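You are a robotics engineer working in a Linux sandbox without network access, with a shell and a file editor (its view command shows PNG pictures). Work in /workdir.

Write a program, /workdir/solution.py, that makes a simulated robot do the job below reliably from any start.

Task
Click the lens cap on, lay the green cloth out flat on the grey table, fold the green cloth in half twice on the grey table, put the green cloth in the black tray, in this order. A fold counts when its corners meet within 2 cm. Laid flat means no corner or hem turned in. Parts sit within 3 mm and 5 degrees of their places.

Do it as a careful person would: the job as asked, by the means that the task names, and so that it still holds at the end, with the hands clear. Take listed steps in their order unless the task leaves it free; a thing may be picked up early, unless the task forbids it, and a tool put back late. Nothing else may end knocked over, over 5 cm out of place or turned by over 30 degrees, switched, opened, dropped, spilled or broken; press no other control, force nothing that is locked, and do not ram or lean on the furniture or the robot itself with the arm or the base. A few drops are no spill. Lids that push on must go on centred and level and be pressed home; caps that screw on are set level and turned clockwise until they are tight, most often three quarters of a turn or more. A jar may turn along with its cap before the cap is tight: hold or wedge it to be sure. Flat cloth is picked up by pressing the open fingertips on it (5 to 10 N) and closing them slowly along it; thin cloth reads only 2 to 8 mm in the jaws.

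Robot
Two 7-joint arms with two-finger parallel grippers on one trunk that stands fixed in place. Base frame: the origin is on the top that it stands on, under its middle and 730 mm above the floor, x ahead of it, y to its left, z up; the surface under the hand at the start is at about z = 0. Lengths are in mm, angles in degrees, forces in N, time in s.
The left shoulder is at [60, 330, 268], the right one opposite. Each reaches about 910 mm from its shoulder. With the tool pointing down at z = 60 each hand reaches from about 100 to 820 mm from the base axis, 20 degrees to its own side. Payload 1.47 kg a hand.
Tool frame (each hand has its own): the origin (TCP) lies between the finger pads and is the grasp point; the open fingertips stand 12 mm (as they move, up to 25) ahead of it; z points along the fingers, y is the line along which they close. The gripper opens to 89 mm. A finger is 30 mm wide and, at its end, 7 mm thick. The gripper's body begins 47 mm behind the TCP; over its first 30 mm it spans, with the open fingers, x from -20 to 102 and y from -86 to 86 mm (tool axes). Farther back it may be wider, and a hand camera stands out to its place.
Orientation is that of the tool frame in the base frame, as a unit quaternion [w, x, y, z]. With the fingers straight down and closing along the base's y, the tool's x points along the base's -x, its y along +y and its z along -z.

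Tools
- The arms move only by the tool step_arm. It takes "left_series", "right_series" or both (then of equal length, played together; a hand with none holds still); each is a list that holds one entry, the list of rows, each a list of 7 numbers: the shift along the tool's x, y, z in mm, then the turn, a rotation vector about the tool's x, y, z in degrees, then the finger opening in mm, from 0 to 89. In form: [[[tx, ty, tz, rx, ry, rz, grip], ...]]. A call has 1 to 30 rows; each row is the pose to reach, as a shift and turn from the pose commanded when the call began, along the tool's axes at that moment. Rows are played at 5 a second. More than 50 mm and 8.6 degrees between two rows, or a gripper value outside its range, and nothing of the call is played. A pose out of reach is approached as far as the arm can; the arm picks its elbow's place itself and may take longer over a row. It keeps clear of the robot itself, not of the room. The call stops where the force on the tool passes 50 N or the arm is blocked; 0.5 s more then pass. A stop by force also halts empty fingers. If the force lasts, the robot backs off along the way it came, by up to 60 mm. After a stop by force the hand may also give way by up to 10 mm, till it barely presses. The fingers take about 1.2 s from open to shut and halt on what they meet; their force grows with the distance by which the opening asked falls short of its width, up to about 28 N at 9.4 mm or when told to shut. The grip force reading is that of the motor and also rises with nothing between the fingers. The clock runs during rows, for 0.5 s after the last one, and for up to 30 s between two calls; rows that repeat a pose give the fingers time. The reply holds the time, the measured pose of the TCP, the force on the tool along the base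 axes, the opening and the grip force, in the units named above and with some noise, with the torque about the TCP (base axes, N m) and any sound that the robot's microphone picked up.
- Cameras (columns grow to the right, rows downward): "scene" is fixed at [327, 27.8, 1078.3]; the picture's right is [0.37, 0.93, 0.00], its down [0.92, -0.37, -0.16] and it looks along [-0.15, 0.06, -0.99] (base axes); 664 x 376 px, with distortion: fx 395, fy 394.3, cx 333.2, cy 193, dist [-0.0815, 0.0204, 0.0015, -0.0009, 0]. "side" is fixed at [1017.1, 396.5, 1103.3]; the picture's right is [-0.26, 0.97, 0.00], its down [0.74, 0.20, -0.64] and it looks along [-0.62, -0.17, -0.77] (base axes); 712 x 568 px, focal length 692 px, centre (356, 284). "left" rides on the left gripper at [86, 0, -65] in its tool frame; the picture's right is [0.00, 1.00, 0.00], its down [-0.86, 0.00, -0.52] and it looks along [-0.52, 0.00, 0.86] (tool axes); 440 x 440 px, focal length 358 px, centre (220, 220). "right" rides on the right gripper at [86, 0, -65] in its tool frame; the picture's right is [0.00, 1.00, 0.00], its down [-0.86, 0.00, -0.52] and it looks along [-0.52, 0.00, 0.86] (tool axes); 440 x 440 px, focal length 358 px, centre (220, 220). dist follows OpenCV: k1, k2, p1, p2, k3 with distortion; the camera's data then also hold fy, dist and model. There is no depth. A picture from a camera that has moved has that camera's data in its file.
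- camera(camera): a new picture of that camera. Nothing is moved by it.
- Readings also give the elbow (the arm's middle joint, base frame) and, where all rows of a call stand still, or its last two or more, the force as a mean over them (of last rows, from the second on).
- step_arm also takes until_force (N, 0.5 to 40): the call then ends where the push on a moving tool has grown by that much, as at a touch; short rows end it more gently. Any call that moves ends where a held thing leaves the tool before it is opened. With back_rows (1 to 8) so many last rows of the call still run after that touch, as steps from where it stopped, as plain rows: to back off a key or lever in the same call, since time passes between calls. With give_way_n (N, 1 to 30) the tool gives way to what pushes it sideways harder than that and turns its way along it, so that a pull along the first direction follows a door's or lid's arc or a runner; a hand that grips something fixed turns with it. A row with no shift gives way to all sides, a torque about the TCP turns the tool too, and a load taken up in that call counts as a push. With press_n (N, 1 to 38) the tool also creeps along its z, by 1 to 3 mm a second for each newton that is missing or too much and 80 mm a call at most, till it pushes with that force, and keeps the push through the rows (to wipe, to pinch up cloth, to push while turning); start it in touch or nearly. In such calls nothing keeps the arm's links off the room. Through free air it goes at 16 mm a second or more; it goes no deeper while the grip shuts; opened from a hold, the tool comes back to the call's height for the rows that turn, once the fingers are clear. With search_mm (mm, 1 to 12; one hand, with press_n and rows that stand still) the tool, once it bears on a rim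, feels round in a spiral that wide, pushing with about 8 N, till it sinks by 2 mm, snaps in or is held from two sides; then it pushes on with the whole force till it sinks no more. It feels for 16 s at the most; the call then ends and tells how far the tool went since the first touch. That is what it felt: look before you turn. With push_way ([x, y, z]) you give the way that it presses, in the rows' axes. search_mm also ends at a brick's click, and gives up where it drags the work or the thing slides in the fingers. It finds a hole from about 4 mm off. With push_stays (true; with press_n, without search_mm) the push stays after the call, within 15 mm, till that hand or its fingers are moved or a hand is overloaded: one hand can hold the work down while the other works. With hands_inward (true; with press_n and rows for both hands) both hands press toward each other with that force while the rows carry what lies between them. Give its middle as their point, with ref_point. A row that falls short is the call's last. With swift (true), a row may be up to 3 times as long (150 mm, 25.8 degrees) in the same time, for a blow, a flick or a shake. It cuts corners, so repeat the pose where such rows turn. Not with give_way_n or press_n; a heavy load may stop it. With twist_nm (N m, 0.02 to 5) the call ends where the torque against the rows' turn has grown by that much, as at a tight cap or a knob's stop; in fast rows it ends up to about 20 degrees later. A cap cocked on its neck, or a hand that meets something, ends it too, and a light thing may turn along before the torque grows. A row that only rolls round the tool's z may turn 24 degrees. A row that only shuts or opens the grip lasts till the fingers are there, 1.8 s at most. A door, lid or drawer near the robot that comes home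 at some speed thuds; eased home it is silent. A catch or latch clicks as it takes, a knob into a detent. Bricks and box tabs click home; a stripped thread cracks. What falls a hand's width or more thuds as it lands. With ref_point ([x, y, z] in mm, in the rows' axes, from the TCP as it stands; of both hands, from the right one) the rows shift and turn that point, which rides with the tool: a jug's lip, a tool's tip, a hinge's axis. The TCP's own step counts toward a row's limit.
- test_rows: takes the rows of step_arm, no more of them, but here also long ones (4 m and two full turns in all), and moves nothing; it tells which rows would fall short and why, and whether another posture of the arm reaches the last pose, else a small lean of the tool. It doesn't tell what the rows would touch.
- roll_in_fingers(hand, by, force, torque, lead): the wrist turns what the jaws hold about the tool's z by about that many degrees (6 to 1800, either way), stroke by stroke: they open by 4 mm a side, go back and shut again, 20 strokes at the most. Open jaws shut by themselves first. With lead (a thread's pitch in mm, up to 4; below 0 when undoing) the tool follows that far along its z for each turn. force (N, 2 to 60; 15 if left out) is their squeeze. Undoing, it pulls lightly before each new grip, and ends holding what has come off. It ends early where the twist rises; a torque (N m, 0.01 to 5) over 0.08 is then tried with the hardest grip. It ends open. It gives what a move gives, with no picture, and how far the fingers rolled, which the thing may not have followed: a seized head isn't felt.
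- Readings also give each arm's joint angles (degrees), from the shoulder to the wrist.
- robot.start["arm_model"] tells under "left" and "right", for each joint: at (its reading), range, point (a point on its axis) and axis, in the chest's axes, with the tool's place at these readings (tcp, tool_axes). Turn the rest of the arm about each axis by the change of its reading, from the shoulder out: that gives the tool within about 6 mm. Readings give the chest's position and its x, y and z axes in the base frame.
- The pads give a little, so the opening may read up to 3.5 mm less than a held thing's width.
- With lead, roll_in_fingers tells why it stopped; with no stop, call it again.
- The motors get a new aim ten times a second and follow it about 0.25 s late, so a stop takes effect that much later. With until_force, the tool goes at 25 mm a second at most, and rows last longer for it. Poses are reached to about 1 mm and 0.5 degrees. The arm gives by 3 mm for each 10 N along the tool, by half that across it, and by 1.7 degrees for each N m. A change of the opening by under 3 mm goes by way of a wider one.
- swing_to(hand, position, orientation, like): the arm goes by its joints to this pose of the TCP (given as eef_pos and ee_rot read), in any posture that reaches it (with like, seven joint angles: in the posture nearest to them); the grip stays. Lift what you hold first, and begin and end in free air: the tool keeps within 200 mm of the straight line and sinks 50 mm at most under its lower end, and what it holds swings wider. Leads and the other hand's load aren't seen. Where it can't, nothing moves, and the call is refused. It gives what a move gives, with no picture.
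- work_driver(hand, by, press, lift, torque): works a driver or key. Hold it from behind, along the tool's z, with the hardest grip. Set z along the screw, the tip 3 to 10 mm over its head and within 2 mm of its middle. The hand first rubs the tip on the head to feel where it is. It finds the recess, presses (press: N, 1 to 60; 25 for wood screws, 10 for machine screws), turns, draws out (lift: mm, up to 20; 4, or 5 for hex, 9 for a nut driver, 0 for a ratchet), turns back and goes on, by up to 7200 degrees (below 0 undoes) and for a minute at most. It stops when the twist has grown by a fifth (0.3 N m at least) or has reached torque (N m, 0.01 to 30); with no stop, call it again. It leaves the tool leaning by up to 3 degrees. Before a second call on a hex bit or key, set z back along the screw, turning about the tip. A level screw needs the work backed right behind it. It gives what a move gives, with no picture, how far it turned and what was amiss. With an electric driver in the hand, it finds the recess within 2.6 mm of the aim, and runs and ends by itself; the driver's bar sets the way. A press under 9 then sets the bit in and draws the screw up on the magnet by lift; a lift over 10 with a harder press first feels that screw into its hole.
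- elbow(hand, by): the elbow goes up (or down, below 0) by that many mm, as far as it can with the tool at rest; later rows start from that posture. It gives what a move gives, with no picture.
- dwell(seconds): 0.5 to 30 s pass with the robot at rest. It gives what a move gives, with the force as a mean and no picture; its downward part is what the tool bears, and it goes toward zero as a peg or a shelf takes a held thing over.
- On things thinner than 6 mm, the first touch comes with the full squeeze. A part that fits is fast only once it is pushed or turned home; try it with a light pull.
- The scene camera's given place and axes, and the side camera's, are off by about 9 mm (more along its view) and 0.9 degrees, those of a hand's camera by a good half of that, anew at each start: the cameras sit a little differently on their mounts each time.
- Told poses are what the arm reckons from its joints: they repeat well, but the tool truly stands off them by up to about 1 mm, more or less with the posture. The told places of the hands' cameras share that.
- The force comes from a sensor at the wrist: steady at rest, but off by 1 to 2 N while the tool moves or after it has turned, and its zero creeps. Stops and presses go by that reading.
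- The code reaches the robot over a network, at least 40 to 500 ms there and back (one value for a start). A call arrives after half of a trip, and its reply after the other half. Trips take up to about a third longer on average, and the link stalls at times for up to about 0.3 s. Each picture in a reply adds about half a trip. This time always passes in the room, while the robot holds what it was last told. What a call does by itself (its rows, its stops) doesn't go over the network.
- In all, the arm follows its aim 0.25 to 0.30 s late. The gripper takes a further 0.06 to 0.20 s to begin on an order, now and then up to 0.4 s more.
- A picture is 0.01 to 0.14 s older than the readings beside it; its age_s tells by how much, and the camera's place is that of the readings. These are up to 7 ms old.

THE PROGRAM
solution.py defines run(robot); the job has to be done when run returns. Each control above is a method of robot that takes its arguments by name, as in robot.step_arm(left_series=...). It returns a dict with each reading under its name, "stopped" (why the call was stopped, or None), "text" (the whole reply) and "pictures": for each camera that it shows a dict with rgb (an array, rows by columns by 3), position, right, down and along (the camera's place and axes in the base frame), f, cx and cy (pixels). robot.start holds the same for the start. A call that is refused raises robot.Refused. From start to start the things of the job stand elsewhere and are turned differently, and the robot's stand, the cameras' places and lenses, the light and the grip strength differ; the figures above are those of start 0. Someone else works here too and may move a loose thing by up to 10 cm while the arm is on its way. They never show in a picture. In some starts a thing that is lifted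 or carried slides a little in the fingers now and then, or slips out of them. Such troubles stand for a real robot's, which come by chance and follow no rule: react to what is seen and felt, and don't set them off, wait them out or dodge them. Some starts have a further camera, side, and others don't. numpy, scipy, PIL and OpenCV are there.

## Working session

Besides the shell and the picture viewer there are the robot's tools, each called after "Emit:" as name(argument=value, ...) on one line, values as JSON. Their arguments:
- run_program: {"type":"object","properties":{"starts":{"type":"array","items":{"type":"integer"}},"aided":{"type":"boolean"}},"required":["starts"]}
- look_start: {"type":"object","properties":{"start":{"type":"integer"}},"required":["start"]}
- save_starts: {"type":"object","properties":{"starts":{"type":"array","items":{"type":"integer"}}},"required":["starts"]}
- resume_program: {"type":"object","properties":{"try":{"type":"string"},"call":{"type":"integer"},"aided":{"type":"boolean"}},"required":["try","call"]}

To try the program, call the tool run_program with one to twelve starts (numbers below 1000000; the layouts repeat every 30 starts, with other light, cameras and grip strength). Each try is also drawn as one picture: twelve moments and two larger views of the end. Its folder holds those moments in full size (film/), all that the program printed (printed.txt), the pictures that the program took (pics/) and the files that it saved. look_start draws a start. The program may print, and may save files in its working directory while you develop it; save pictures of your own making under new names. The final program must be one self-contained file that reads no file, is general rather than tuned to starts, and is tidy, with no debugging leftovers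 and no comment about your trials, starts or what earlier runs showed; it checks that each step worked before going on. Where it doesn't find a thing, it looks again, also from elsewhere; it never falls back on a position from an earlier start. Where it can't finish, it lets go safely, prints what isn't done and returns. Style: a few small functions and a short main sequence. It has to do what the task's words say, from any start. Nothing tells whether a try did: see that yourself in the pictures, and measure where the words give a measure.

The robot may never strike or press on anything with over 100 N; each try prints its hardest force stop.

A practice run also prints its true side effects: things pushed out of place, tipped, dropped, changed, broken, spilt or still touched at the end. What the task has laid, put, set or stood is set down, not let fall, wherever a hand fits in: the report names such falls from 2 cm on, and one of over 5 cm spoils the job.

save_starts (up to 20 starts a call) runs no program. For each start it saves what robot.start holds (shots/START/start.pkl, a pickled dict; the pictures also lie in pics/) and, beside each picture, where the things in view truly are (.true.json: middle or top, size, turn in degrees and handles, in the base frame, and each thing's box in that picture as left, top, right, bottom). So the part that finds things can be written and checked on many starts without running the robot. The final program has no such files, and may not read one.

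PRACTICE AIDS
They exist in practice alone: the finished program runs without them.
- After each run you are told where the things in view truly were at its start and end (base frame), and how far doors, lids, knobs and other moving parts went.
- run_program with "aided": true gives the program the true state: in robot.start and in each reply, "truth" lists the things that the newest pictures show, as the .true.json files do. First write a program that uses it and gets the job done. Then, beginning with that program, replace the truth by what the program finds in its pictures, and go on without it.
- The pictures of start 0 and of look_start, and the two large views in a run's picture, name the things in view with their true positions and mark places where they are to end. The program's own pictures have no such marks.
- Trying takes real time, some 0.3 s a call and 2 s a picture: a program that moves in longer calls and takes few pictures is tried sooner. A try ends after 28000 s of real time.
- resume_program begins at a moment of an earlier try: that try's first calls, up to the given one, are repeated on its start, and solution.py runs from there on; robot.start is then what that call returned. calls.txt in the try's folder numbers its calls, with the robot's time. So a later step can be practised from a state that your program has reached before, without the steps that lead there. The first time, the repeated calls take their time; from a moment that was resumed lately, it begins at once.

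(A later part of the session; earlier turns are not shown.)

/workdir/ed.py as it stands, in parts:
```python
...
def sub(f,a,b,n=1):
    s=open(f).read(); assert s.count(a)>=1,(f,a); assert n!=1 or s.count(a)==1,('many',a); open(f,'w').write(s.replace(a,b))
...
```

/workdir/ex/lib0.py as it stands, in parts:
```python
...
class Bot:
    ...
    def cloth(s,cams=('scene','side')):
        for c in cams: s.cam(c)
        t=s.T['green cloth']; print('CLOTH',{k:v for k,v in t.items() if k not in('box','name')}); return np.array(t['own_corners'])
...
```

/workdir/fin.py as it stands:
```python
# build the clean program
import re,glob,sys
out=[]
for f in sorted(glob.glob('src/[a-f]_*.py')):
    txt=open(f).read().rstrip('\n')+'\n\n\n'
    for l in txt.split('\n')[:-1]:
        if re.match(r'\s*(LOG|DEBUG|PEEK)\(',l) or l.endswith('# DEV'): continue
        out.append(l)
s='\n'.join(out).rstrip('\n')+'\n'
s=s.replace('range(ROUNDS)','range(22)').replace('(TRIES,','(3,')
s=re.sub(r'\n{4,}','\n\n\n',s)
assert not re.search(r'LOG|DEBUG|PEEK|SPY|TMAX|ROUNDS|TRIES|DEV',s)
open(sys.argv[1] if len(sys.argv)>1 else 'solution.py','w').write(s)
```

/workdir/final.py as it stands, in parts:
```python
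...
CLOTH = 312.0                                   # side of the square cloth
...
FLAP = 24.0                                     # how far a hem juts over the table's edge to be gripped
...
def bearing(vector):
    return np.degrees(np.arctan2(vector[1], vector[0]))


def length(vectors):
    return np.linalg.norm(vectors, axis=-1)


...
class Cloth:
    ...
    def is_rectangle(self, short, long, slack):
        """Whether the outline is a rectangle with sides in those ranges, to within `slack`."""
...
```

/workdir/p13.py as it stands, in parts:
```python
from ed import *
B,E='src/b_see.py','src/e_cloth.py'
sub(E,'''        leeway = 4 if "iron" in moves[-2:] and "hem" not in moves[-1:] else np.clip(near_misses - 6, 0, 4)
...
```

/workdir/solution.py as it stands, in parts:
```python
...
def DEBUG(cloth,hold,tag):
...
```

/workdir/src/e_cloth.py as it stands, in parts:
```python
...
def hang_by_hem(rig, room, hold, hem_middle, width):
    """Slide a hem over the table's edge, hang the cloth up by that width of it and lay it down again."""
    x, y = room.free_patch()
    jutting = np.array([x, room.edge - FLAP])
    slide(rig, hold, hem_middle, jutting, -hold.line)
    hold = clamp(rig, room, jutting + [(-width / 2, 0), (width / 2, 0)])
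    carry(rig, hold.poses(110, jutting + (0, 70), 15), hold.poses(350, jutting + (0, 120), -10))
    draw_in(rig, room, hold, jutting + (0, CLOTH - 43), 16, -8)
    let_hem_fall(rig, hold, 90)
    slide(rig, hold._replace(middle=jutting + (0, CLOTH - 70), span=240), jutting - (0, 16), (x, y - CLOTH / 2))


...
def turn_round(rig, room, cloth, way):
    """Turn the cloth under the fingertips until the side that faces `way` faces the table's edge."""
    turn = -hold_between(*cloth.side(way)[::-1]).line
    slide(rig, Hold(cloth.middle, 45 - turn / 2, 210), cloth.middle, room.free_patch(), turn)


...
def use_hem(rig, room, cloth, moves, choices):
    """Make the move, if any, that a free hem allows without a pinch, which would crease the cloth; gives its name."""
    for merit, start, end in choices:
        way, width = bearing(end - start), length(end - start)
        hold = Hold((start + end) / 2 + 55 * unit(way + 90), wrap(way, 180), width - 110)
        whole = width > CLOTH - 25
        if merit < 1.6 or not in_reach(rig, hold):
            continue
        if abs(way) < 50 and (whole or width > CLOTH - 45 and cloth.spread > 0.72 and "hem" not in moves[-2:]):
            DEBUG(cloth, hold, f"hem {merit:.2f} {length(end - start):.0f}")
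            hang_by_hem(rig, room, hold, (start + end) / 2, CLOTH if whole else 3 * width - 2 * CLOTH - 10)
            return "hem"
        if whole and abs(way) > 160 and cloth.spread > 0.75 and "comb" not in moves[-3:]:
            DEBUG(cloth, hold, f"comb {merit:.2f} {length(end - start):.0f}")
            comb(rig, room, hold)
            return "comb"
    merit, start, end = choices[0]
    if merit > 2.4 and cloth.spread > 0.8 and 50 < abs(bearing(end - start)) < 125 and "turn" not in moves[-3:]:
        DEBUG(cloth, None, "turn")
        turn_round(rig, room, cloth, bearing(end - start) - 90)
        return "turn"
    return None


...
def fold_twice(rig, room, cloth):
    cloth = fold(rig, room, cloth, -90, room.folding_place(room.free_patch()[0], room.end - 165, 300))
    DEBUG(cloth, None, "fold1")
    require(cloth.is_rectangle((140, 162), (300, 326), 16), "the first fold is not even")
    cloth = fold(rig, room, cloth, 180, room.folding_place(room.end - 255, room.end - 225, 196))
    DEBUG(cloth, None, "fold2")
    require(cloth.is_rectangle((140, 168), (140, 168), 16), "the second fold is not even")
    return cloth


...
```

```bash
cd /workdir && cat src/b_see.py src/d_cap.py
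```

```text
# ---------------------------------------------------------------- pictures

class View:
    """A picture with its geometry, put right by the error of the camera's mount."""

    def __init__(self, picture, frame, error):
        self.picture = picture
        self.rgb = np.asarray(picture["rgb"], np.float32)
        told = frame.apply([picture[key] for key in ("right", "down", "along")])
        self.place = frame.apply(picture["position"]) + error[:3] @ told
        self.axes = Rotation.from_rotvec(error[3:], degrees=True).as_matrix() @ told

    def project(self, points):
        local = (points - self.place) @ self.axes.T
        centre = np.array([self.picture["cx"], self.picture["cy"]]) - 0.5
        return centre + self.picture["f"] * local[..., :2] / np.maximum(local[..., 2:], 1.0)

    def colours(self, points):
        """The colours seen at a 2-d array of points; NaN outside the picture."""
        pixels = self.project(points).astype(np.float32)
        return cv2.remap(self.rgb, pixels[..., 0], pixels[..., 1], cv2.INTER_LINEAR, borderValue=(np.nan,) * 3)

    def shades(self, points):
        """Log brightness at a 2-d array of points; NaN where the cloth hides them."""
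        rgb = self.colours(points)
        return np.where(is_green(rgb), np.nan, np.log(rgb.mean(-1) + 15))


def is_green(rgb):
    red, green, blue = np.moveaxis(rgb, -1, 0)
    return (green > 1.3 * red + 3) & (green > 1.2 * blue + 3)


def largest_outline(mask):
    outlines, _ = cv2.findContours(mask.astype(np.uint8), cv2.RETR_EXTERNAL, cv2.CHAIN_APPROX_NONE)
    return max(outlines, key=cv2.contourArea)[:, 0] if outlines else None


def find_cap(view, near, within, free=np.eye(3)[:2], arc=180):
    """The middle of the red cap's lower rim, sought along the ways `free`; None if it is not that near.

    The silhouette is used as far as `arc` to both sides of its top, which is the near side of the rim.
    """
    red, green, blue = np.moveaxis(cv2.GaussianBlur(view.rgb, (0, 0), 0.7), -1, 0)
    excess = red - np.maximum(green, blue)
    labels, _ = ndimage.label((excess > 0.36 * red + 4) & (green < 1.3 * blue + 12)
                              & (excess > 0.3 * ndimage.maximum_filter(excess, 31)))
    within_edge = excess > np.maximum(0.42 * ndimage.maximum_filter(excess, 11), 7)
    shell = np.concatenate([circle(radius, np.arange(0, 360, 4)) + (0, 0, z) for radius, z in CAP_PROFILE])
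    ways = unit(np.linspace(-arc, arc, 25) - 90)
    area = cv2.contourArea(cv2.convexHull(view.project(near + shell).astype(np.float32)))
    for label in 1 + np.flatnonzero(np.bincount(labels.ravel())[1:] > 0.3 * area):
        mask = ndimage.binary_dilation(labels == label, iterations=3) & within_edge
        extent = (largest_outline(mask) @ ways).max(0) + 0.3
        fit = optimize.least_squares(lambda shift: (view.project(near + shift @ free + shell) @ ways).max(0) - extent,
                                     np.zeros(len(free)), loss="soft_l1", f_scale=0.7)
        whole = mask[1:-1, 1:-1].sum() == mask.sum()
        find_cap.last = np.median(abs(fit.fun)).round(2), round(area ** 0.5)  # DEV
        if whole and np.median(abs(fit.fun)) < 0.9 + 0.006 * area ** 0.5 and length(fit.x) < within:
            return near + fit.x @ free
    return None


def find_lens(view, room):
    """The foot of the lens, by its dark front rim with the lighter table all round; None if it is not in view."""
    feet = grid(view.place[:2] - 400, view.place[:2] + 400, 0, 2)
    table, top = view.shades(feet), view.shades(feet + (0, 0, LENS_HEIGHT))

    def around(shade, radius):
        steps = np.round(circle(radius / 2, np.arange(0, 360, 15))).astype(int)
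        return np.array([np.roll(shade, (y, x), (0, 1)) for x, y, _ in steps])

    beside = np.fmax(around(table, LENS_RADIUS + 7), around(top, LENS_RADIUS + 7))
    score = np.sort(np.nan_to_num(beside - around(top, LENS_RADIUS - 3.5)), 0)[1:4].mean(0)
    score[(room.margin(feet) < 10) | (room.off_tray(feet[..., :2]) < 10) | (length(feet) < 110)] = 0
    foot = feet.reshape(-1, 3)[score.argmax()]
    LOG('lens', foot.round(), score.max().round(2), score[length(feet - foot) > 50].max().round(2))
    return foot if score.max() > 0.28 else None


def find_ring(view, near, within):
    """The middle of the bright ring round the lens, from close by; None if it is not that near."""
    arc = circle(RING_RADIUS, bearing(view.place[:2] - near[:2]) + np.linspace(-62, 62, 49))

    def contrast(middles):
        below, on, above = (view.shades(middles[:, None] + arc + (0, 0, z)) for z in (-3.5, 0, 3.5))
        return np.nan_to_num(on - np.maximum(below, above)).mean(1)

    def off_ring(middle, rays):
        return length(view.place + rays * (middle[2] - view.place[2]) / rays[:, 2:] - middle) - RING_RADIUS

    middles = grid(near[:2] - within, near[:2] + within, RING_HEIGHT).reshape(-1, 3)
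    middle = middles[np.argmax(contrast(middles))]
    across = np.outer(np.linspace(-4, 4, 41), (0, 0, 1))
    for _ in range(6):
        shade = np.nan_to_num(view.colours(middle + arc[:, None] + across).mean(-1))
        weight = np.maximum(shade - (shade.max(1) + shade.min(1))[:, None] / 2, 1e-6)
        crest = middle + arc + weight @ across / weight.sum(1)[:, None]
        middle = optimize.least_squares(off_ring, middle, args=(crest - view.place,), loss="cauchy", f_scale=0.3).x
    return middle if contrast(middle[None])[0] > 0.4 and abs(middle[2] - RING_HEIGHT) < 16 else None


def find_tray(view, near):
    """(x, y, yaw) of the dark rectangle of the tray's rim, which lies lengthwise on the table."""
    ends = np.array([(1, 1), (-1, 1), (-1, -1), (1, -1)])
    rim = np.concatenate([np.linspace(a, b, 20)[2:-2] for a, b in zip(ends, np.roll(ends, -1, 0))])

    def best_fit(middle, within, yaws, band):
        middles = grid(middle - within, middle + within, TRAY_HEIGHT, within / 20).reshape(-1, 1, 3)
        out, dark = (np.array([view.shades(middles + (rim * TRAY / 2 + step * np.trunc(rim)) @ axes(yaw) @ np.eye(2, 3))
                               for yaw in yaws]) for step in (band, -band))
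        scores = np.clip(np.nan_to_num(out - dark), -0.3, 1.2).mean(-1)
        row, column = np.unravel_index(scores.argmax(), scores.shape)
        return at(middles[column, 0], yaws[row]), scores.max()

    tray, _ = best_fit(near[:2], 200, np.arange(-42, 43, 6), 12)
    tray, score = best_fit(tray[:2], 40, tray[2] + np.arange(-8, 9), 3)
    LOG('tray', tray.round(1), round(score, 2))
    require(score > 0.2, "the tray is not in sight")
    return tray


def find_table(views, middle):
    """(yaw, y of the edge, x of the end) of the table's corner, which is greyer than the floor."""
    points = grid(middle - 340, middle + 340, 0, 3)
    points[..., :2] += np.random.default_rng(0).uniform(0, 3, points[..., :2].shape)
    rgb = np.array([view.colours(points) for view in views])
    tint = np.log(rgb + 5) @ (-0.5, 1, -0.5)
    usable = (rgb.mean(-1) > 0.45 * np.nanmedian(rgb)) & (abs(tint) < 0.2) & (length(points[..., :2] - middle) < 339)
    places = np.broadcast_to(points[..., :2], usable.shape + (2,))[usable] - middle
    tint = np.clip(tint[usable] - np.percentile(tint[usable], 30), 0, 0.06)
    angles, steps = np.arange(0, 360, 0.25), []
    for angle in angles:
        bins = (places @ unit(angle) + 340).astype(int)
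        profile = np.bincount(bins, tint, 680) / (np.bincount(bins, None, 680) + 18)
        steps.append(ndimage.gaussian_filter1d(profile, 3, order=1))
    best, offsets = np.max(steps, 1), np.argmax(steps, 1) - 339.5 + middle @ unit(angles)
    end = np.argmax(np.minimum(best, np.roll(best, 360)) + 0.5 * (best + np.roll(best, 360)))
    return angles[end], 4 - offsets[end - 360], offsets[end] - 5


class Cloth:
    """The cloth's outline on the table, as one overview shows it."""

    def __init__(self, view, height=2.0):
        self.origin, self.height = np.round(view.place[:2]) - 380, height
        image = view.colours(grid(self.origin, self.origin + 760, height))
        self.image = image  # DEV
        mask = ndimage.binary_opening(is_green(cv2.GaussianBlur(image, (0, 0), 0.8)))
        pixels = largest_outline(ndimage.binary_closing(mask, iterations=2))
        require(pixels is not None and cv2.contourArea(pixels) > 4000, "the cloth is not in sight")
        if cv2.contourArea(pixels, oriented=True) < 0:
            pixels = pixels[::-1].copy()
        self.mask = cv2.fillPoly(np.zeros(mask.shape, np.float32), [pixels], 1.0)
        self.outline = pixels + self.origin         # runs anticlockwise
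        self.middle = np.argwhere(self.mask).mean(0)[::-1] + self.origin
        self.spread = self.mask.sum() / CLOTH ** 2
        roughness = self.roughness(np.nan_to_num(np.log(image[..., 1] + 5)))
        bends = {int(np.argmin(length(pixels - bend))) for bend in cv2.approxPolyDP(pixels, 4, True)[:, 0]}
        # For each bend of the outline: how much it looks like one of the cloth's own corners, 0 to 1.
        self.bends = {k: self.squareness(k) / (1 + (roughness[pixels[k, 1], pixels[k, 0]] / 0.022) ** 2)
                      for k in bends}

    def roughness(self, shade):
        """How much the shading varies round each point, as it does over creases."""
        core = ndimage.binary_erosion(self.mask, iterations=4).astype(np.float32)

        def blur(values, sigma):
            return cv2.GaussianBlur(values * core, (0, 0), sigma) / (cv2.GaussianBlur(core, (0, 0), sigma) + 1e-6)

        return blur(np.hypot(*np.gradient(blur(shade, 2))), 22)

    def squareness(self, index):
        """1 where the outline makes a crisp right angle, falling to 0 for other shapes."""
        arms, misfit = np.roll(self.outline, -index, 0) - self.outline[index], 0.0
        for reach, usual, tolerance in ((14, 100, 24), (45, 94, 16), (70, 93, 35)):
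            far = arms[length(arms) >= min(reach, length(arms).max())]
            misfit += (((bearing(far[-1]) - bearing(far[0])) % 360 - usual) / tolerance) ** 2
        return np.exp(-misfit)

    def cover(self, points):
        return ndimage.map_coordinates(self.mask, np.moveaxis(points - self.origin, -1, 0)[::-1], order=1)

    def stretch(self, first, last):
        """The outline from one index on to another."""
        return np.roll(self.outline, -first, 0)[:(last - first) % len(self.outline) + 1]

    def quadrangle(self):
        """Corners of the four straight sides that fit the outline best, anticlockwise."""
        corners = cv2.boxPoints(cv2.minAreaRect(self.outline.astype(np.float32))).astype(float)
        for _ in range(3):
            sides = np.roll(corners, -1, 0) - corners
            offsets = self.outline[:, None] - corners
            share = (offsets * sides).sum(-1) / length(sides) ** 2
            nearest = np.argmin(length(offsets - np.clip(share, 0, 1)[..., None] * sides), 1)
            lines = []
            for k in range(4):
                points = self.outline[(nearest == k) & (abs(share[:, k] - 0.5) < 0.46)]
                if len(points) < 10:
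                    return corners
                dx, dy, x, y = cv2.fitLine(points.astype(np.float32), cv2.DIST_HUBER, 0, 0.01, 0.01).ravel()
                lines.append([dy, -dx, dx * y - dy * x])
            meets = np.cross(np.roll(lines, 1, 0), lines)
            if abs(meets[:, 2]).min() < 0.5:
                return corners
            corners = meets[:, :2] / meets[:, 2:]
        return corners

    def is_rectangle(self, short, long, slack):
        """Whether the outline is a rectangle with sides in those ranges, to within `slack`."""
        corners = self.quadrangle()
        sides = np.sort(length(np.roll(corners, -1, 0) - corners))
        cut_off = length(self.outline[:, None] - corners).min(0).max()
        stray = max(abs(cv2.pointPolygonTest(corners.astype(np.float32), point.tolist(), True))
                    for point in self.outline)
        LOG('rect', sides.round().astype(int).tolist(), round(cut_off), round(stray))
        return (short[0] < sides[0] and sides[1] < short[1] and long[0] < sides[2] and sides[3] < long[1]
                and max(cut_off, stray) < slack)

    def side(self, way):
        """The ends, anticlockwise, of the side that faces along `way`."""
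        corners = self.quadrangle()
        sides = corners - np.roll(corners, 1, 0)
        k = np.argmax(sides @ unit(way + 90) / length(sides))
        return corners[[k - 1, k]]

    def frame(self, way):
        """The middle of the side opposite the one that faces along `way`, and axes that point at that one."""
        origin = self.side(way + 180).mean(0)
        return origin, axes(bearing(self.side(way).mean(0) - origin))


# ---------------------------------------------------------------- the lens cap

def go_round(rig, pose):
    """Take the left hand to a pose in an arc round its shoulder."""
    shoulder = rig.shoulder[LEFT]
    ends = [(length(place[:2] - shoulder), rig.facing(place), place[2], t)
            for t, place in enumerate((rig.place(LEFT), pose.place))]
    turn = Slerp([0, 1], Rotation.concatenate([rig.turn(LEFT), pose.turn]))
    require(rig.go(LEFT, *(Pose(at(shoulder + radius * unit(angle), height), turn(t), pose.grip)
                           for radius, angle, height, t in np.linspace(*ends, 7)[1:])), "the left hand is held up")


def close_look(rig, target):
    go_round(rig, viewpoint(target, 200, rig.facing(target), -52))
    return rig.look()


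def on_cap(foot, heading, lean):
    """The pose that has a cap, standing at `foot`, between the fingertips."""
    turn = aim(heading, lean)
    return Pose(foot + at(-8 * unit(heading), 9) - turn.apply([0, 0, 21.5]), turn)


def raised(pose, by):
    return pose._replace(place=pose.place + (0, 0, by))


def locate_lens(rig, room):
    def find(view):
        foot = find_lens(view, room)
        return None if foot is None else find_ring(close_look(rig, at(foot, RING_HEIGHT)), foot, 25)

    return first_found(lookouts(rig), find, "the lens")


def locate_cap(rig):
    def find(view):
        foot = find_cap(view, at(view.place, 0), 700)
        return None if foot is None else find_cap(close_look(rig, at(foot, 16)), foot, 30, np.eye(3))

    return first_found(lookouts(rig), find, "the cap")


def approach_cap(rig, room, cap, lean):
    """Go over the cap for the grasp that leaves the hand the most room; gives that grasp."""
    def room_for_hand(heading):
        fingers_and_camera = cap[:2] + [(0, -46), (0, 46), (110, 0)] @ axes(heading)
        return min(room.off_lens(cap[:2] + 45 * unit(heading), (140, 140), heading),
                   np.clip(room.off_tray(fingers_and_camera).min() - 10, -10, 20)) - abs(heading - rig.facing(cap)) / 4

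    for heading in sorted(rig.facing(cap) + np.arange(-75, 76, 15), key=room_for_hand, reverse=True):
        grasp = on_cap(at(cap, 0), heading, lean)._replace(grip=74)
        if rig.can_go(LEFT, grasp):
            go_round(rig, raised(grasp, HOVER))
            if rig.can_go(LEFT, *(raised(grasp, by) for by in (56, 39, 22, 0))):
                return grasp
    raise Setback("the cap is out of reach")


def grip_cap(rig, cap, grasp):
    """Close the fingers on the cap; gives its place in the tool's frame."""
    cap = find_cap(rig.look(), cap, 12, np.eye(3))
    require(cap is not None, "the cap has been moved")
    rig.go(LEFT, raised(grasp, 22), step=25)
    require(rig.go(LEFT, grasp, until_force=4), "the fingers met something")
    rig.go(LEFT, Pose(grip=40))
    require(abs(rig.gap(LEFT) - 54.5) < 2.5, "the cap is not in the fingers")
    return rig.turn(LEFT).inv().apply(cap - rig.place(LEFT))


def centre_cap(rig, room, held):
    """Bring the held cap just over the lens, also if it has sunk in the fingers."""
    level = False
    for tolerance in (0.7, 0.7, 0.7, 1.0, 1.0, 1.5, 2.0):
        view, cap = rig.look(), rig.place(LEFT) + rig.turn(LEFT).apply(held)
        seen = find_cap(view, cap - (0, 0, 4), 7, np.array([view.axes[0], (0, 0, 1)]), arc=55)
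        if seen is not None:
            level, cap, held = True, seen, rig.turn(LEFT).inv().apply(seen - rig.place(LEFT))
        ring = find_ring(view, room.lens, 20)
        require(ring is not None, "the lens is not where it was")
        ring += (ring - view.place) * (room.lens[2] - ring[2]) / (ring[2] - view.place[2])
        offset = ring + at(-unit(rig.facing(ring)), SEAT - RING_HEIGHT + 11) - cap
        LOG('centre', offset.round(1), seen is not None, held.round(1), SPY.T.get('lens cap', {}).get('tilt'))
        if length(offset[:2]) < tolerance and abs(offset[2]) < 2.5:
            return require(level, "the cap has tilted in the fingers")
        offset[2] = max(offset[2], -6)
        rig.go(LEFT, Pose(rig.place(LEFT) + offset * (1 - 0.3 / max(length(offset[:2]), 1))), least=2)
    raise Setback("the cap won't line up with the lens")


def press_down(rig, *forces):
    """Press straight down with one force after another, until something clicks."""
    clicks = rig.clicks
    for force in forces:
        if rig.clicks == clicks:
            rig.go(LEFT, Pose(), least=5, push_way=rig.turn(LEFT).inv().apply([0, 0, -1]).tolist(), press_n=force)


def release_cap(rig, clear):
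    rig.go(LEFT, Pose(), Pose(grip=74), least=2)
    rig.rise(clear, [LEFT])


def put_cap_back(rig, grasp):
    above = raised(grasp, HOVER)._replace(grip=None)
    if rig.holds(LEFT) and rig.place(LEFT)[2] > HOVER:
        rig.rise(above.place[2], [LEFT])
        go_round(rig, above)
        rig.go(LEFT, Pose(grasp.place - (0, 0, 3)), until_force=5)
    release_cap(rig, above.place[2])


def is_capped(rig, room):
    view = close_look(rig, at(room.lens, RING_HEIGHT))
    ring = find_ring(view, room.lens, 20)
    LOG('capped', SPY.T.get('lens cap'), SPY.T.get('camera lens'))
    if ring is not None: LOG('seen', (c := find_cap(view, ring + (0, 0, SEAT - RING_HEIGHT), 20, np.eye(3))) is not None and (c - ring - (0, 0, 6)).round(1))  # DEV
    return ring is not None and find_cap(view, ring + (0, 0, SEAT - RING_HEIGHT), 8, np.eye(3)) is not None


def lift_by_cap(rig, room, seated):
    """Grip the cap again and lift it a little. If the lens comes along, set it down clear of the cloth's place."""
    shift = at(room.lens_shift(), 0)
    go_round(rig, raised(seated, 25))
    empty = rig.load(LEFT)
    rig.go(LEFT, seated, until_force=4)
    rig.go(LEFT, Pose(grip=40))
    rig.go(LEFT, Pose(seated.place + (0, 0, 8)), Pose(), least=3)
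    LOG('pull', rig.load(LEFT) - empty, shift)
    require(rig.load(LEFT) - empty > 1.5, "the cap didn't click")
    rig.go(LEFT, Pose(seated.place + shift + (0, 0, 5)), Pose(seated.place + shift), least=4)
    release_cap(rig, seated.place[2] + 30)
    room.lens = room.lens + shift


def cap_lens(rig, room):
    """Set the cap on the lens, let it go and click it home with the fingertips."""
    room.lens, cap = locate_lens(rig, room), locate_cap(rig)
    nearest = length(np.array([cap[:2], room.lens[:2]]) - rig.shoulder[LEFT]).min()
    lean = np.interp(nearest, (100, 170), (-35, -25))       # the wrist needs the room
    over_lens = on_cap(at(room.lens, HOVER), rig.facing(room.lens), lean)
    clear = over_lens.place[2]
    grasp = approach_cap(rig, room, cap, lean)
    try:
        held = grip_cap(rig, cap, grasp)
        rig.rise(clear, [LEFT])
        go_round(rig, over_lens)
        centre_cap(rig, room, held)
        clicks = rig.clicks
        press_down(rig, 6, 10)
        seated = Pose(rig.place(LEFT), rig.turn(LEFT), 74)
        release_cap(rig, clear + 8)
        rig.go(LEFT, Pose(grip=SHUT))
        press_down(rig, 6, 22, 36)
        rig.rise(clear + 25, [LEFT])
        if room.lens_shift().any() or rig.clicks == clicks or not is_capped(rig, room):
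            lift_by_cap(rig, room, seated)
    except Setback:
        put_cap_back(rig, grasp)
        raise
```

```bash
cd /workdir && ls -d tries/048* runs/048* 2>/dev/null; ls; d=$(ls -d */048* | head -1); echo $d; cat $d/calls.txt | head -30; cat $d/printed.txt | head -30
```

```text
runs/048_start92
dv.py
ed.py
ex
f2.py
fc.py
fin.py
final.py
ft.py
ik.py
kin.py
lf.sh
lg.py
lm.py
mc.py
mcl.py
md.py
md0.py
mg.py
mh.py
mk.sh
mont.py
mp.py
mt.py
mu.py
mw.py
mz.py
nc.py
old
p1.py
p10.py
p11.py
p12.py
p13.py
p2.py
p3.py
p4.py
p5.py
p6.py
p7.py
p8.py
p9.py
pics
pk.py
rc.py
rs.sh
runs
shots
sm.py
solution.py
src
st.py
start0
t1.py
t10.py
t11.py
t12.py
t13.py
t2.py
t3.py
t4.py
t5.py
t6.py
t7.py
t8.py
t9.py
tl.py
ud.py
ul.py
v
runs/048_start92
1 3.4 s swing_to
2 7.2 s swing_to
3 7.4 s camera
4 9.4 s swing_to
5 9.5 s camera
6 11.9 s step_arm
7 12.0 s camera
8 14.6 s step_arm
9 14.8 s camera
10 17.4 s step_arm
11 17.6 s camera
12 21.5 s swing_to
13 21.6 s camera
14 24.9 s step_arm
15 25.1 s camera
16 27.9 s swing_to
17 28.0 s camera
18 32.0 s step_arm
19 32.2 s camera
20 32.5 s test_rows
21 34.4 s step_arm
22 34.5 s test_rows
23 34.7 s camera
24 36.1 s step_arm
25 37.7 s step_arm
26 39.2 s step_arm
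27 41.3 s step_arm
28 43.2 s step_arm
29 45.7 s swing_to
30 45.9 s camera
```

```bash
cd /workdir && for d in runs/03[5-9]_* runs/04[0-4]_*; do l=$(grep -h "rect \[1[3-6][0-9], 1[3-6][0-9], [23]" $d/printed.txt | tr '\n' ' '); m=$(grep -h "rect \[1[0-9][0-9], 1[0-9][0-9], 1" $d/printed.txt | tr '\n' ' '); [ -n "$l" ] && echo "$d $l | $m"; done | sed 's/  */ /g' | cut -c1-220; cat rc.py | head -30; cat fc.py | head -40
```

```text
import sys,glob,re
for run in sys.argv[1:]:
  for d in sorted(glob.glob(f'runs/{run}_start*')):
    L=open(d+'/log.txt').read().split('\n')
    o=[]
    for i,l in enumerate(L):
        m=re.match(r'CLOTH (\d+) t=(\d+) (fold1|fold2|tray) sp (\S+) \| (.*)',l)
        if m:
            e=re.search(r'\) \[(.*)\]',m[5]); e=e[1].split(', ') if e else ['?']*6
            r=next((x for x in L[i:i+3] if x.startswith('# rect')),'')
            o.append(f"{m[3]} {','.join(e[:2] if m[3]=='fold1' else e[-1:]):>5} sp{m[4]} {r[7:].replace(', ',',')}")
    print(d[5:].replace('start',''),' | '.join(o))
# corner errors by layer: inward offsets (u: along fold-1 direction, v: along fold-2 direction), z
import sys,glob,re,numpy as np
np.set_printoptions(linewidth=220,suppress=True)
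R={k:[] for k in('fold1','pre2','fold2','pre3','tray')}
for run in sys.argv[1].split(','):
  for d in sorted(glob.glob(f'runs/{run}_*')):
    order=None; prev=None
    for l in open(d+'/log.txt'):
        m=re.match(r'CLOTH \d+ \S+ (\S+).*\| \((\[\[.*\]\])',l)
        if not m: continue
        tag=m[1]; c=np.array(eval(m[2]),float)
        def add(k,c,U,V): e=c[order]-c[order[0]]; R[k].append((d[5:],np.r_[np.c_[e[:,:2]@U,e[:,:2]@V,e[:,2]][1:].ravel(),c[order[0],2],np.linalg.norm(c[:,None]-c,axis=-1).max()]))
        if tag=='fold1':
            o=np.argsort(prev[:,1]); b,a=sorted(o[:2],key=lambda i:prev[i,0]); B,A=sorted(o[2:],key=lambda i:prev[i,0]); order=[A,a,b,B]
            R[tag].append((d[5:],np.r_[(c[a]-c[A])[[1,0,2]],(c[b]-c[B])[[1,0,2]]*(1,-1,1),c[A,2],c[B,2]]))
        elif tag=='fold2' and order:
            p=prev; R['pre2'].append((d[5:],np.r_[(p[a]-p[A])*(-1,1,1),(p[b]-p[B])*(-1,-1,1),p[A,2],p[B,2]]))
            add(tag,c,(-1,0),(0,1))
        elif tag=='tray' and order: add('pre3',prev,(0,-1),(-1,0)); add(tag,c,(0,-1),(-1,0))
        prev=c
for k in R:
    print(k,'(outward u, outward v, z):', 'a-A | b-B | zA zB' if k in('fold1','pre2') else 'a-A | b-A | B-A | zA max')
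    X=np.array([x[1] for x in R[k]])
    for d,r in R[k]+[('median',np.median(X,0)),('sd',X.std(0))]:
        print(f'{d:13s}',' '.join(f'{v:4.0f}'+(' |' if i%3==2 else '') for i,v in enumerate(r)))
```

```bash
cd /workdir && python3 rc.py 035 036 037 038 039 040 044 | cut -c1-200
```

```text
035_4 fold1  8,12 sp0.51 [154,155,313,317] 3 3
036_4 tray    29 sp0.28 [159,165,166,172] 6 4
037_4 tray   119 sp0.30 [150,157,199,199] 41 24
038_4 fold1   8,9 sp0.51 [155,155,311,319] 5 4 | fold2    11 sp0.26 [156,156,159,159] 3 2 | tray    10 sp0.28 [159,164,165,167] 4 3
039_103 fold1  4,11 sp0.51 [155,159,312,318] 3 3 | fold2    10 sp0.26 [158,158,158,161] 6 6 | tray     9 sp0.27 [153,163,166,166] 7 5
039_61 fold1  4,21 sp0.52 [157,157,312,320] 4 3 | fold2    23 sp0.27 [158,159,161,163] 7 5 | tray    19 sp0.28 [160,162,164,168] 7 6
039_62 fold1   6,6 sp0.50 [153,158,310,315] 4 3 | fold2     9 sp0.25 [154,156,156,157] 5 4 | tray    18 sp0.28 [159,162,166,174] 13 10 | fold1  6,20 sp0.50 [153,156,309,321] 10 9 | fold2    26 sp0.26 
039_65 fold1   4,7 sp0.51 [154,159,308,320] 5 4 | fold2    24 sp0.26 [157,157,157,162] 3 4 | tray    21 sp0.28 [160,162,164,171] 6 5
039_66 fold1  5,19 sp0.51 [154,156,311,318] 5 4 | fold2    12 sp0.25 [153,154,154,159] 4 3 | tray    12 sp0.27 [157,163,165,165] 7 4
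039_67 fold1  8,22 sp0.50 [153,153,317,317] 3 2 | fold2    11 sp0.26 [158,158,159,159] 5 4 | tray    10 sp0.28 [161,161,166,167] 5 4
039_74 fold1  6,10 sp0.50 [153,155,309,319] 4 3 | fold2    21 sp0.26 [153,158,159,162] 4 3 | tray    17 sp0.28 [158,162,163,169] 5 3
039_78 fold1   3,5 sp0.51 [153,158,311,320] 4 3 | fold2    10 sp0.26 [153,158,160,163] 6 5 | tray     5 sp0.28 [160,162,164,167] 4 3
039_84 fold1  8,12 sp0.51 [153,157,314,320] 7 7 | fold2    18 sp0.26 [154,158,159,159] 4 3 | tray    16 sp0.27 [158,163,164,166] 5 5
039_87 fold1  7,17 sp0.51 [154,158,309,318] 3 3 | fold2     9 sp0.26 [153,156,158,161] 6 5 | tray    10 sp0.27 [158,160,160,165] 4 3
039_88 fold1   6,8 sp0.52 [158,158,314,319] 3 3 | fold2    11 sp0.26 [157,160,160,161] 6 5 | tray    11 sp0.28 [157,165,166,166] 5 3
039_89 fold1 12,19 sp0.50 [154,157,308,316] 5 3 | fold2    16 sp0.26 [156,156,158,159] 5 3 | tray    17 sp0.27 [161,162,162,165] 5 4
040_64 fold1   4,4 sp0.50 [151,158,310,317] 3 3 | fold2     9 sp0.26 [157,157,160,160] 6 4 | tray    12 sp0.27 [159,159,162,168] 5 4
040_68 fold1  3,12 sp0.51 [154,156,312,316] 3 4 | fold2    14 sp0.26 [158,159,159,159] 9 7 | tray    13 sp0.27 [160,161,164,165] 9 7
040_69 fold1   7,9 sp0.51 [157,157,312,319] 4 3 | fold2    11 sp0.26 [157,158,158,159] 6 5 | tray     8 sp0.26 [153,158,162,162] 5 4
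040_70 fold1   4,6 sp0.51 [156,156,312,318] 3 3 | fold2    10 sp0.26 [153,157,159,159] 4 3 | tray     9 sp0.28 [162,164,166,166] 5 4
040_71 fold1   5,7 sp0.51 [155,158,315,316] 4 4 | fold2    10 sp0.26 [156,157,158,160] 4 2 | tray    14 sp0.28 [161,161,164,167] 7 5
040_75 fold1 12,20 sp0.51 [155,155,314,316] 5 3 | fold2    14 sp0.26 [156,157,158,159] 4 3 | tray    18 sp0.28 [160,161,165,166] 6 4
040_76 fold1  4,10 sp0.50 [153,154,310,319] 5 3 | fold2    14 sp0.26 [155,158,158,158] 4 4 | tray    14 sp0.28 [163,163,163,167] 4 3
040_77 fold1  3,18 sp0.50 [151,158,307,316] 4 4 | fold2    19 sp0.26 [155,158,159,159] 7 5 | tray    23 sp0.28 [160,162,162,171] 11 10
040_79 fold1   4,6 sp0.50 [153,155,310,317] 4 4 | fold2     8 sp0.26 [157,158,159,159] 5 3 | tray     7 sp0.27 [159,162,163,166] 4 3
040_80 
040_81 fold1   4,4 sp0.51 [153,157,312,320] 14 10
040_83 fold1  7,11 sp0.51 [156,159,311,319] 4 3 | fold2     9 sp0.26 [157,157,158,159] 3 3 | tray     8 sp0.27 [155,160,162,166] 5 4
044_121 fold1  4,16 sp0.51 [154,157,316,316] 5 4 | fold2    12 sp0.26 [153,156,159,159] 5 4 | tray    15 sp0.28 [160,161,165,167] 9 6
044_126 
044_129 fold1   3,6 sp0.50 [153,155,312,312] 4 4 | fold2     5 sp0.25 [153,153,155,158] 3 2 | tray     5 sp0.27 [159,161,161,163] 4 3
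044_130 fold1  9,23 sp0.52 [157,158,318,322] 11 11 | fold2    22 sp0.26 [150,156,161,162] 7 5 | tray    24 sp0.27 [161,161,163,163] 8 6
044_75 fold1  6,11 sp0.51 [154,160,315,317] 5 4 | fold2    10 sp0.25 [155,155,158,158] 5 4 | tray    10 sp0.27 [153,161,163,169] 6 4
044_77 fold1   5,9 sp0.51 [153,159,310,315] 3 4 | fold2    10 sp0.26 [156,158,159,159] 5 4 | tray    12 sp0.28 [162,163,165,166] 7 5
044_85 fold1   4,8 sp0.51 [155,158,314,317] 3 3 | fold2    10 sp0.26 [157,157,160,160] 5 4 | tray     9 sp0.27 [161,162,162,163] 4 3
044_86 fold1   5,9 sp0.50 [153,157,311,315] 4 3 | fold2    15 sp0.25 [153,155,156,158] 3 2 | tray    15 sp0.27 [161,161,162,163] 6 4
044_90 fold1  5,13 sp0.51 [152,158,315,317] 6 5 | fold2    17 sp0.26 [155,156,157,164] 5 4 | tray    15 sp0.27 [160,161,161,163] 5 6
044_91 fold1  9,17 sp0.52 [155,156,319,319] 4 4 | fold2    19 sp0.26 [156,158,158,160] 4 3 | tray    21 sp0.28 [164,165,165,168] 4 3
044_92 fold1   6,7 sp0.51 [154,157,313,317] 3 3 | fold2    15 sp0.26 [157,158,159,160] 7 5 | tray    18 sp0.27 [158,159,162,163] 5 3
044_93 
```

```bash
cd /workdir && cat v/m.py | head -30; grep -n "CLOTH" runs/044_start130/log.txt | cut -c1-80 | tail -12; grep -n "CLOTH" runs/040_start81/log.txt | cut -c1-80 | tail -8;  grep -n "CLOTH" runs/039_start62/log.txt | cut -c1-80 | tail -12
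```

```text
import sys,glob,cv2,numpy as np
ims=[]
for a in sys.argv[1:]:
    d,lo,hi=a.split(':')
    for f in sorted(glob.glob(f'runs/{d}/d*.jpg')):
        if int(lo)<=int(f[-7:-4])<=int(hi):
            im=cv2.imread(f); t=im[-45:,50:450]; im=im[:,130:630].copy(); im[-45:,:400]=t; ims.append(cv2.resize(im,(400,416)))
C=4
while len(ims)%C: ims.append(ims[0]*0)
cv2.imwrite('v/a.png',np.vstack([np.hstack(ims[i:i+C]) for i in range(0,len(ims),C)]))
167:CLOTH 115 t=225 hem 1.83 308 sp 0.68 | ([[602, -54, 5], [322, -43, 5], [307,
216:CLOTH 140 t=286 hem 2.77 308 sp 0.77 | ([[598, -254, 1], [288, -230, 2], [30
268:CLOTH 167 t=347 flat sp 1.02 | ([[610, -7, 3], [302, -2, 4], [291, -315, 1],
284:CLOTH 176 t=365 fold-edge sp 1.00 | ([[618, -33, 3], [306, -29, 5], [299, -3
302:CLOTH 185 t=388 fold-edge sp 0.95 | ([[616, -39, 3], [303, -40, 5], [301, -3
318:CLOTH 194 t=406 fold-edge sp 1.01 | ([[619, -30, 3], [306, -26, 5], [300, -3
349:CLOTH 209 t=442 fold1 sp 0.52 | ([[610, -28, 3], [296, -46, 1], [308, -30, 1
366:CLOTH 218 t=463 fold-edge sp 0.51 | ([[328, -38, 3], [334, -350, -4], [321, 
397:CLOTH 233 t=498 fold2 sp 0.26 | ([[327, -43, 1], [344, -38, 9], [322, -42, 9
411:CLOTH 243 t=517 fold-edge sp 0.25 | ([[327, -347, -3], [322, -332, 8], [325,
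422:CLOTH 251 t=531 fold-edge sp 0.25 | ([[325, -343, -1], [320, -327, 9], [324,
456:CLOTH 268 t=572 tray sp 0.27 | ([[79, -304, 6], [73, -282, 13], [77, -305, 1
91:CLOTH 73 t=134 tips 0.00 251 sp 0.32 | ([[499, -32, 2], [393, -243, 1], [353,
121:CLOTH 88 t=176 tips 1.75 248 sp 0.75 | ([[601, -30, 7], [337, -45, 2], [356,
153:CLOTH 104 t=215 tips 1.15 292 sp 0.59 | ([[564, -265, 1], [297, -184, 3], [3
183:CLOTH 119 t=254 tips 1.79 250 sp 0.67 | ([[602, -59, 4], [329, -129, 8], [35
213:CLOTH 134 t=290 hem 2.63 311 sp 0.77 | ([[597, -232, 1], [283, -262, 1], [38
255:CLOTH 156 t=345 flat sp 1.00 | ([[608, 17, 6], [300, -14, 3], [327, -325, 11
271:CLOTH 165 t=364 fold-edge sp 1.00 | ([[622, -37, 5], [309, -33, 3], [303, -3
292:CLOTH 175 t=396 fold1 sp 0.51 | ([[623, -35, 6], [310, -36, 1], [310, -40, 3
504:CLOTH 294 t=639 hem 2.84 310 sp 0.98 | ([[606, -1, 1], [600, -313, 1], [284,
546:CLOTH 316 t=689 slide sp 0.99 | ([[592, -330, 6], [614, -21, 7], [302, -5, 1
565:CLOTH 327 t=708 hem 3.31 311 sp 0.99 | ([[590, -317, 6], [613, -8, 6], [300,
607:CLOTH 349 t=760 hem 2.95 314 sp 0.99 | ([[610, -1, 1], [604, -314, 1], [286,
649:CLOTH 371 t=810 hem 3.20 312 sp 0.99 | ([[590, -325, 5], [610, -12, 1], [296
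691:CLOTH 393 t=861 flat sp 0.99 | ([[611, -4, 1], [593, -317, 1], [276, -294, 1
707:CLOTH 402 t=879 fold-edge sp 0.96 | ([[603, -33, 1], [614, -345, -5], [296, 
728:CLOTH 412 t=908 fold1 sp 0.50 | ([[600, -33, 1], [600, -33, 7], [289, -66, 2
745:CLOTH 421 t=930 fold-edge sp 0.50 | ([[304, -40, 1], [304, -40, 7], [336, -3
766:CLOTH 431 t=958 fold2 sp 0.26 | ([[299, -16, 1], [299, -16, 5], [310, -7, 7]
779:CLOTH 440 t=975 fold-edge sp 0.25 | ([[325, -348, -12], [325, -354, -3], [31
803:CLOTH 452 t=1006 tray sp 0.27 | ([[78, -309, 5], [80, -309, 9], [67, -301, 1
```

```bash
cd /workdir && python3 v/m.py 044_start130:209:209 040_start81:175:175 039_start62:412:412 044_start130:194:194
```

```text
(no output)
```

View /workdir/v/a.png

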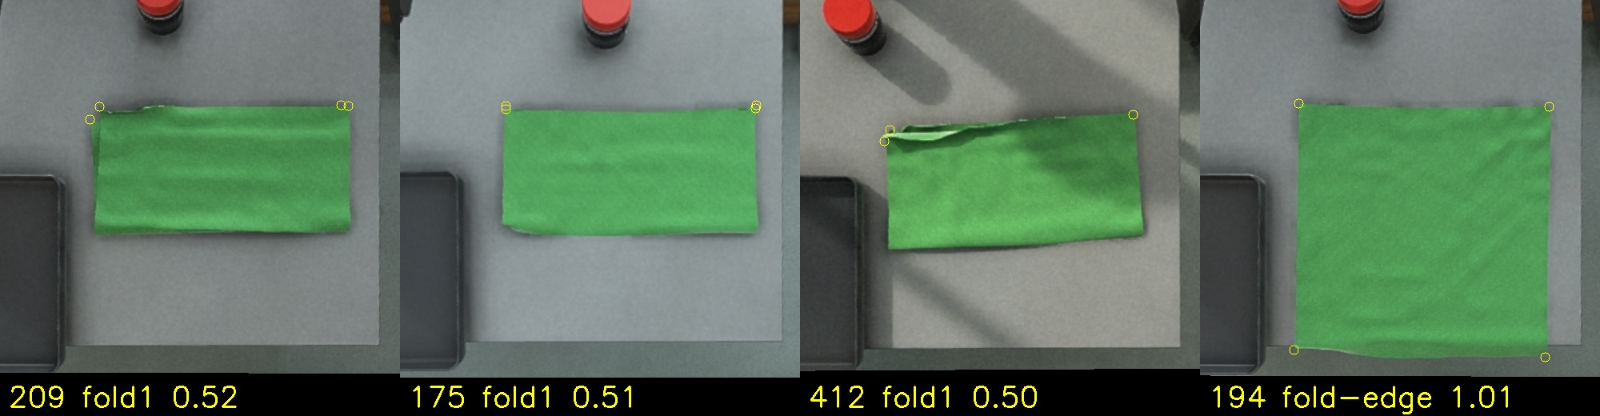

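```bash
cd /workdir && cp -r src old/src11 && cat > p14.py <<'EOF'
from ed import *
sub('src/b_see.py','''    def is_rectangle(self, short, long, slack):
        """Whether the outline is a rectangle with sides in those ranges, to within `slack`."""''','''    def is_rectangle(self, short, long, slack, beyond=-np.inf):
        """Whether the outline is a rectangle with sides in those ranges, to within `slack` from y = `beyond` on."""''')
sub('src/b_see.py','length(self.outline[:, None] - corners).min(0).max()','length(self.outline[:, None] - corners[corners[:, 1] > beyond]).min(0).max()')
sub('src/b_see.py','''                    for point in self.outline)''','''                    for point in self.outline if point[1] > beyond)''')
sub('src/e_cloth.py','(300, 326), 16), "the first','(300, 326), 9.5, cloth.middle[1]), "the first')
sub('src/e_cloth.py','jutting = np.array([x, room.edge - FLAP])','jutting = np.array([x if width == CLOTH else min(x, room.end - 220), room.edge - FLAP])')
sub('src/e_cloth.py','''    merit, start, end = choices[0]
    if merit > 2.4 and cloth.spread > 0.8 and 50 < abs(bearing(end - start)) < 125 and "turn" not in moves[-3:]:
        DEBUG(cloth, None, "turn")
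        turn_round(rig, room, cloth, bearing(end - start) - 90)
        return "turn"
''','''    for merit, start, end in choices[:1]:
        if merit > 2.4 and cloth.spread > 0.8 and 50 < abs(bearing(end - start)) < 125 and "turn" not in moves[-3:]:
            DEBUG(cloth, None, "turn")
            turn_round(rig, room, cloth, bearing(end - start) - 90)
            return "turn"
''')
EOF
cat ed.py; python3 p14.py && python3 fin.py && python3 fin.py final.py && python3 -c "import solution" && awk 'length>120' solution.py; wc -l solution.py; python3 -m pyflakes solution.py; grep -n "beyond" solution.py
```

```text
import re
def sub(f,a,b,n=1):
    s=open(f).read(); assert s.count(a)>=1,(f,a); assert n!=1 or s.count(a)==1,('many',a); open(f,'w').write(s.replace(a,b))
def fn(f,name,new):
    """replace a top-level def/class (or method, if name starts with spaces)"""
    s=open(f).read(); ind=len(name)-len(name.lstrip()); p=' '*ind
    m=re.search(rf'^{p}(def|class) {name.strip()}\b.*?(?=^ {{0,{ind}}}\S|\Z)',s,re.S|re.M); assert m,name
    old=m.group(0); tail=old[len(old.rstrip('\n')):]
    open(f,'w').write(s[:m.start()]+(new.strip('\n')+tail if new else '')+s[m.end():])
1231 solution.py
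86:    beyond = abs(offsets @ axes(yaw).T) - np.divide(size, 2)
87:    return length(np.maximum(beyond, 0)) + np.minimum(beyond.max(-1), 0)
419:    def is_rectangle(self, short, long, slack, beyond=-np.inf):
420:        """Whether the outline is a rectangle with sides in those ranges, to within `slack` from y = `beyond` on."""
423:        cut_off = length(self.outline[:, None] - corners[corners[:, 1] > beyond]).min(0).max()
425:                    for point in self.outline if point[1] > beyond)
python3.13: No module named pyflakes
```

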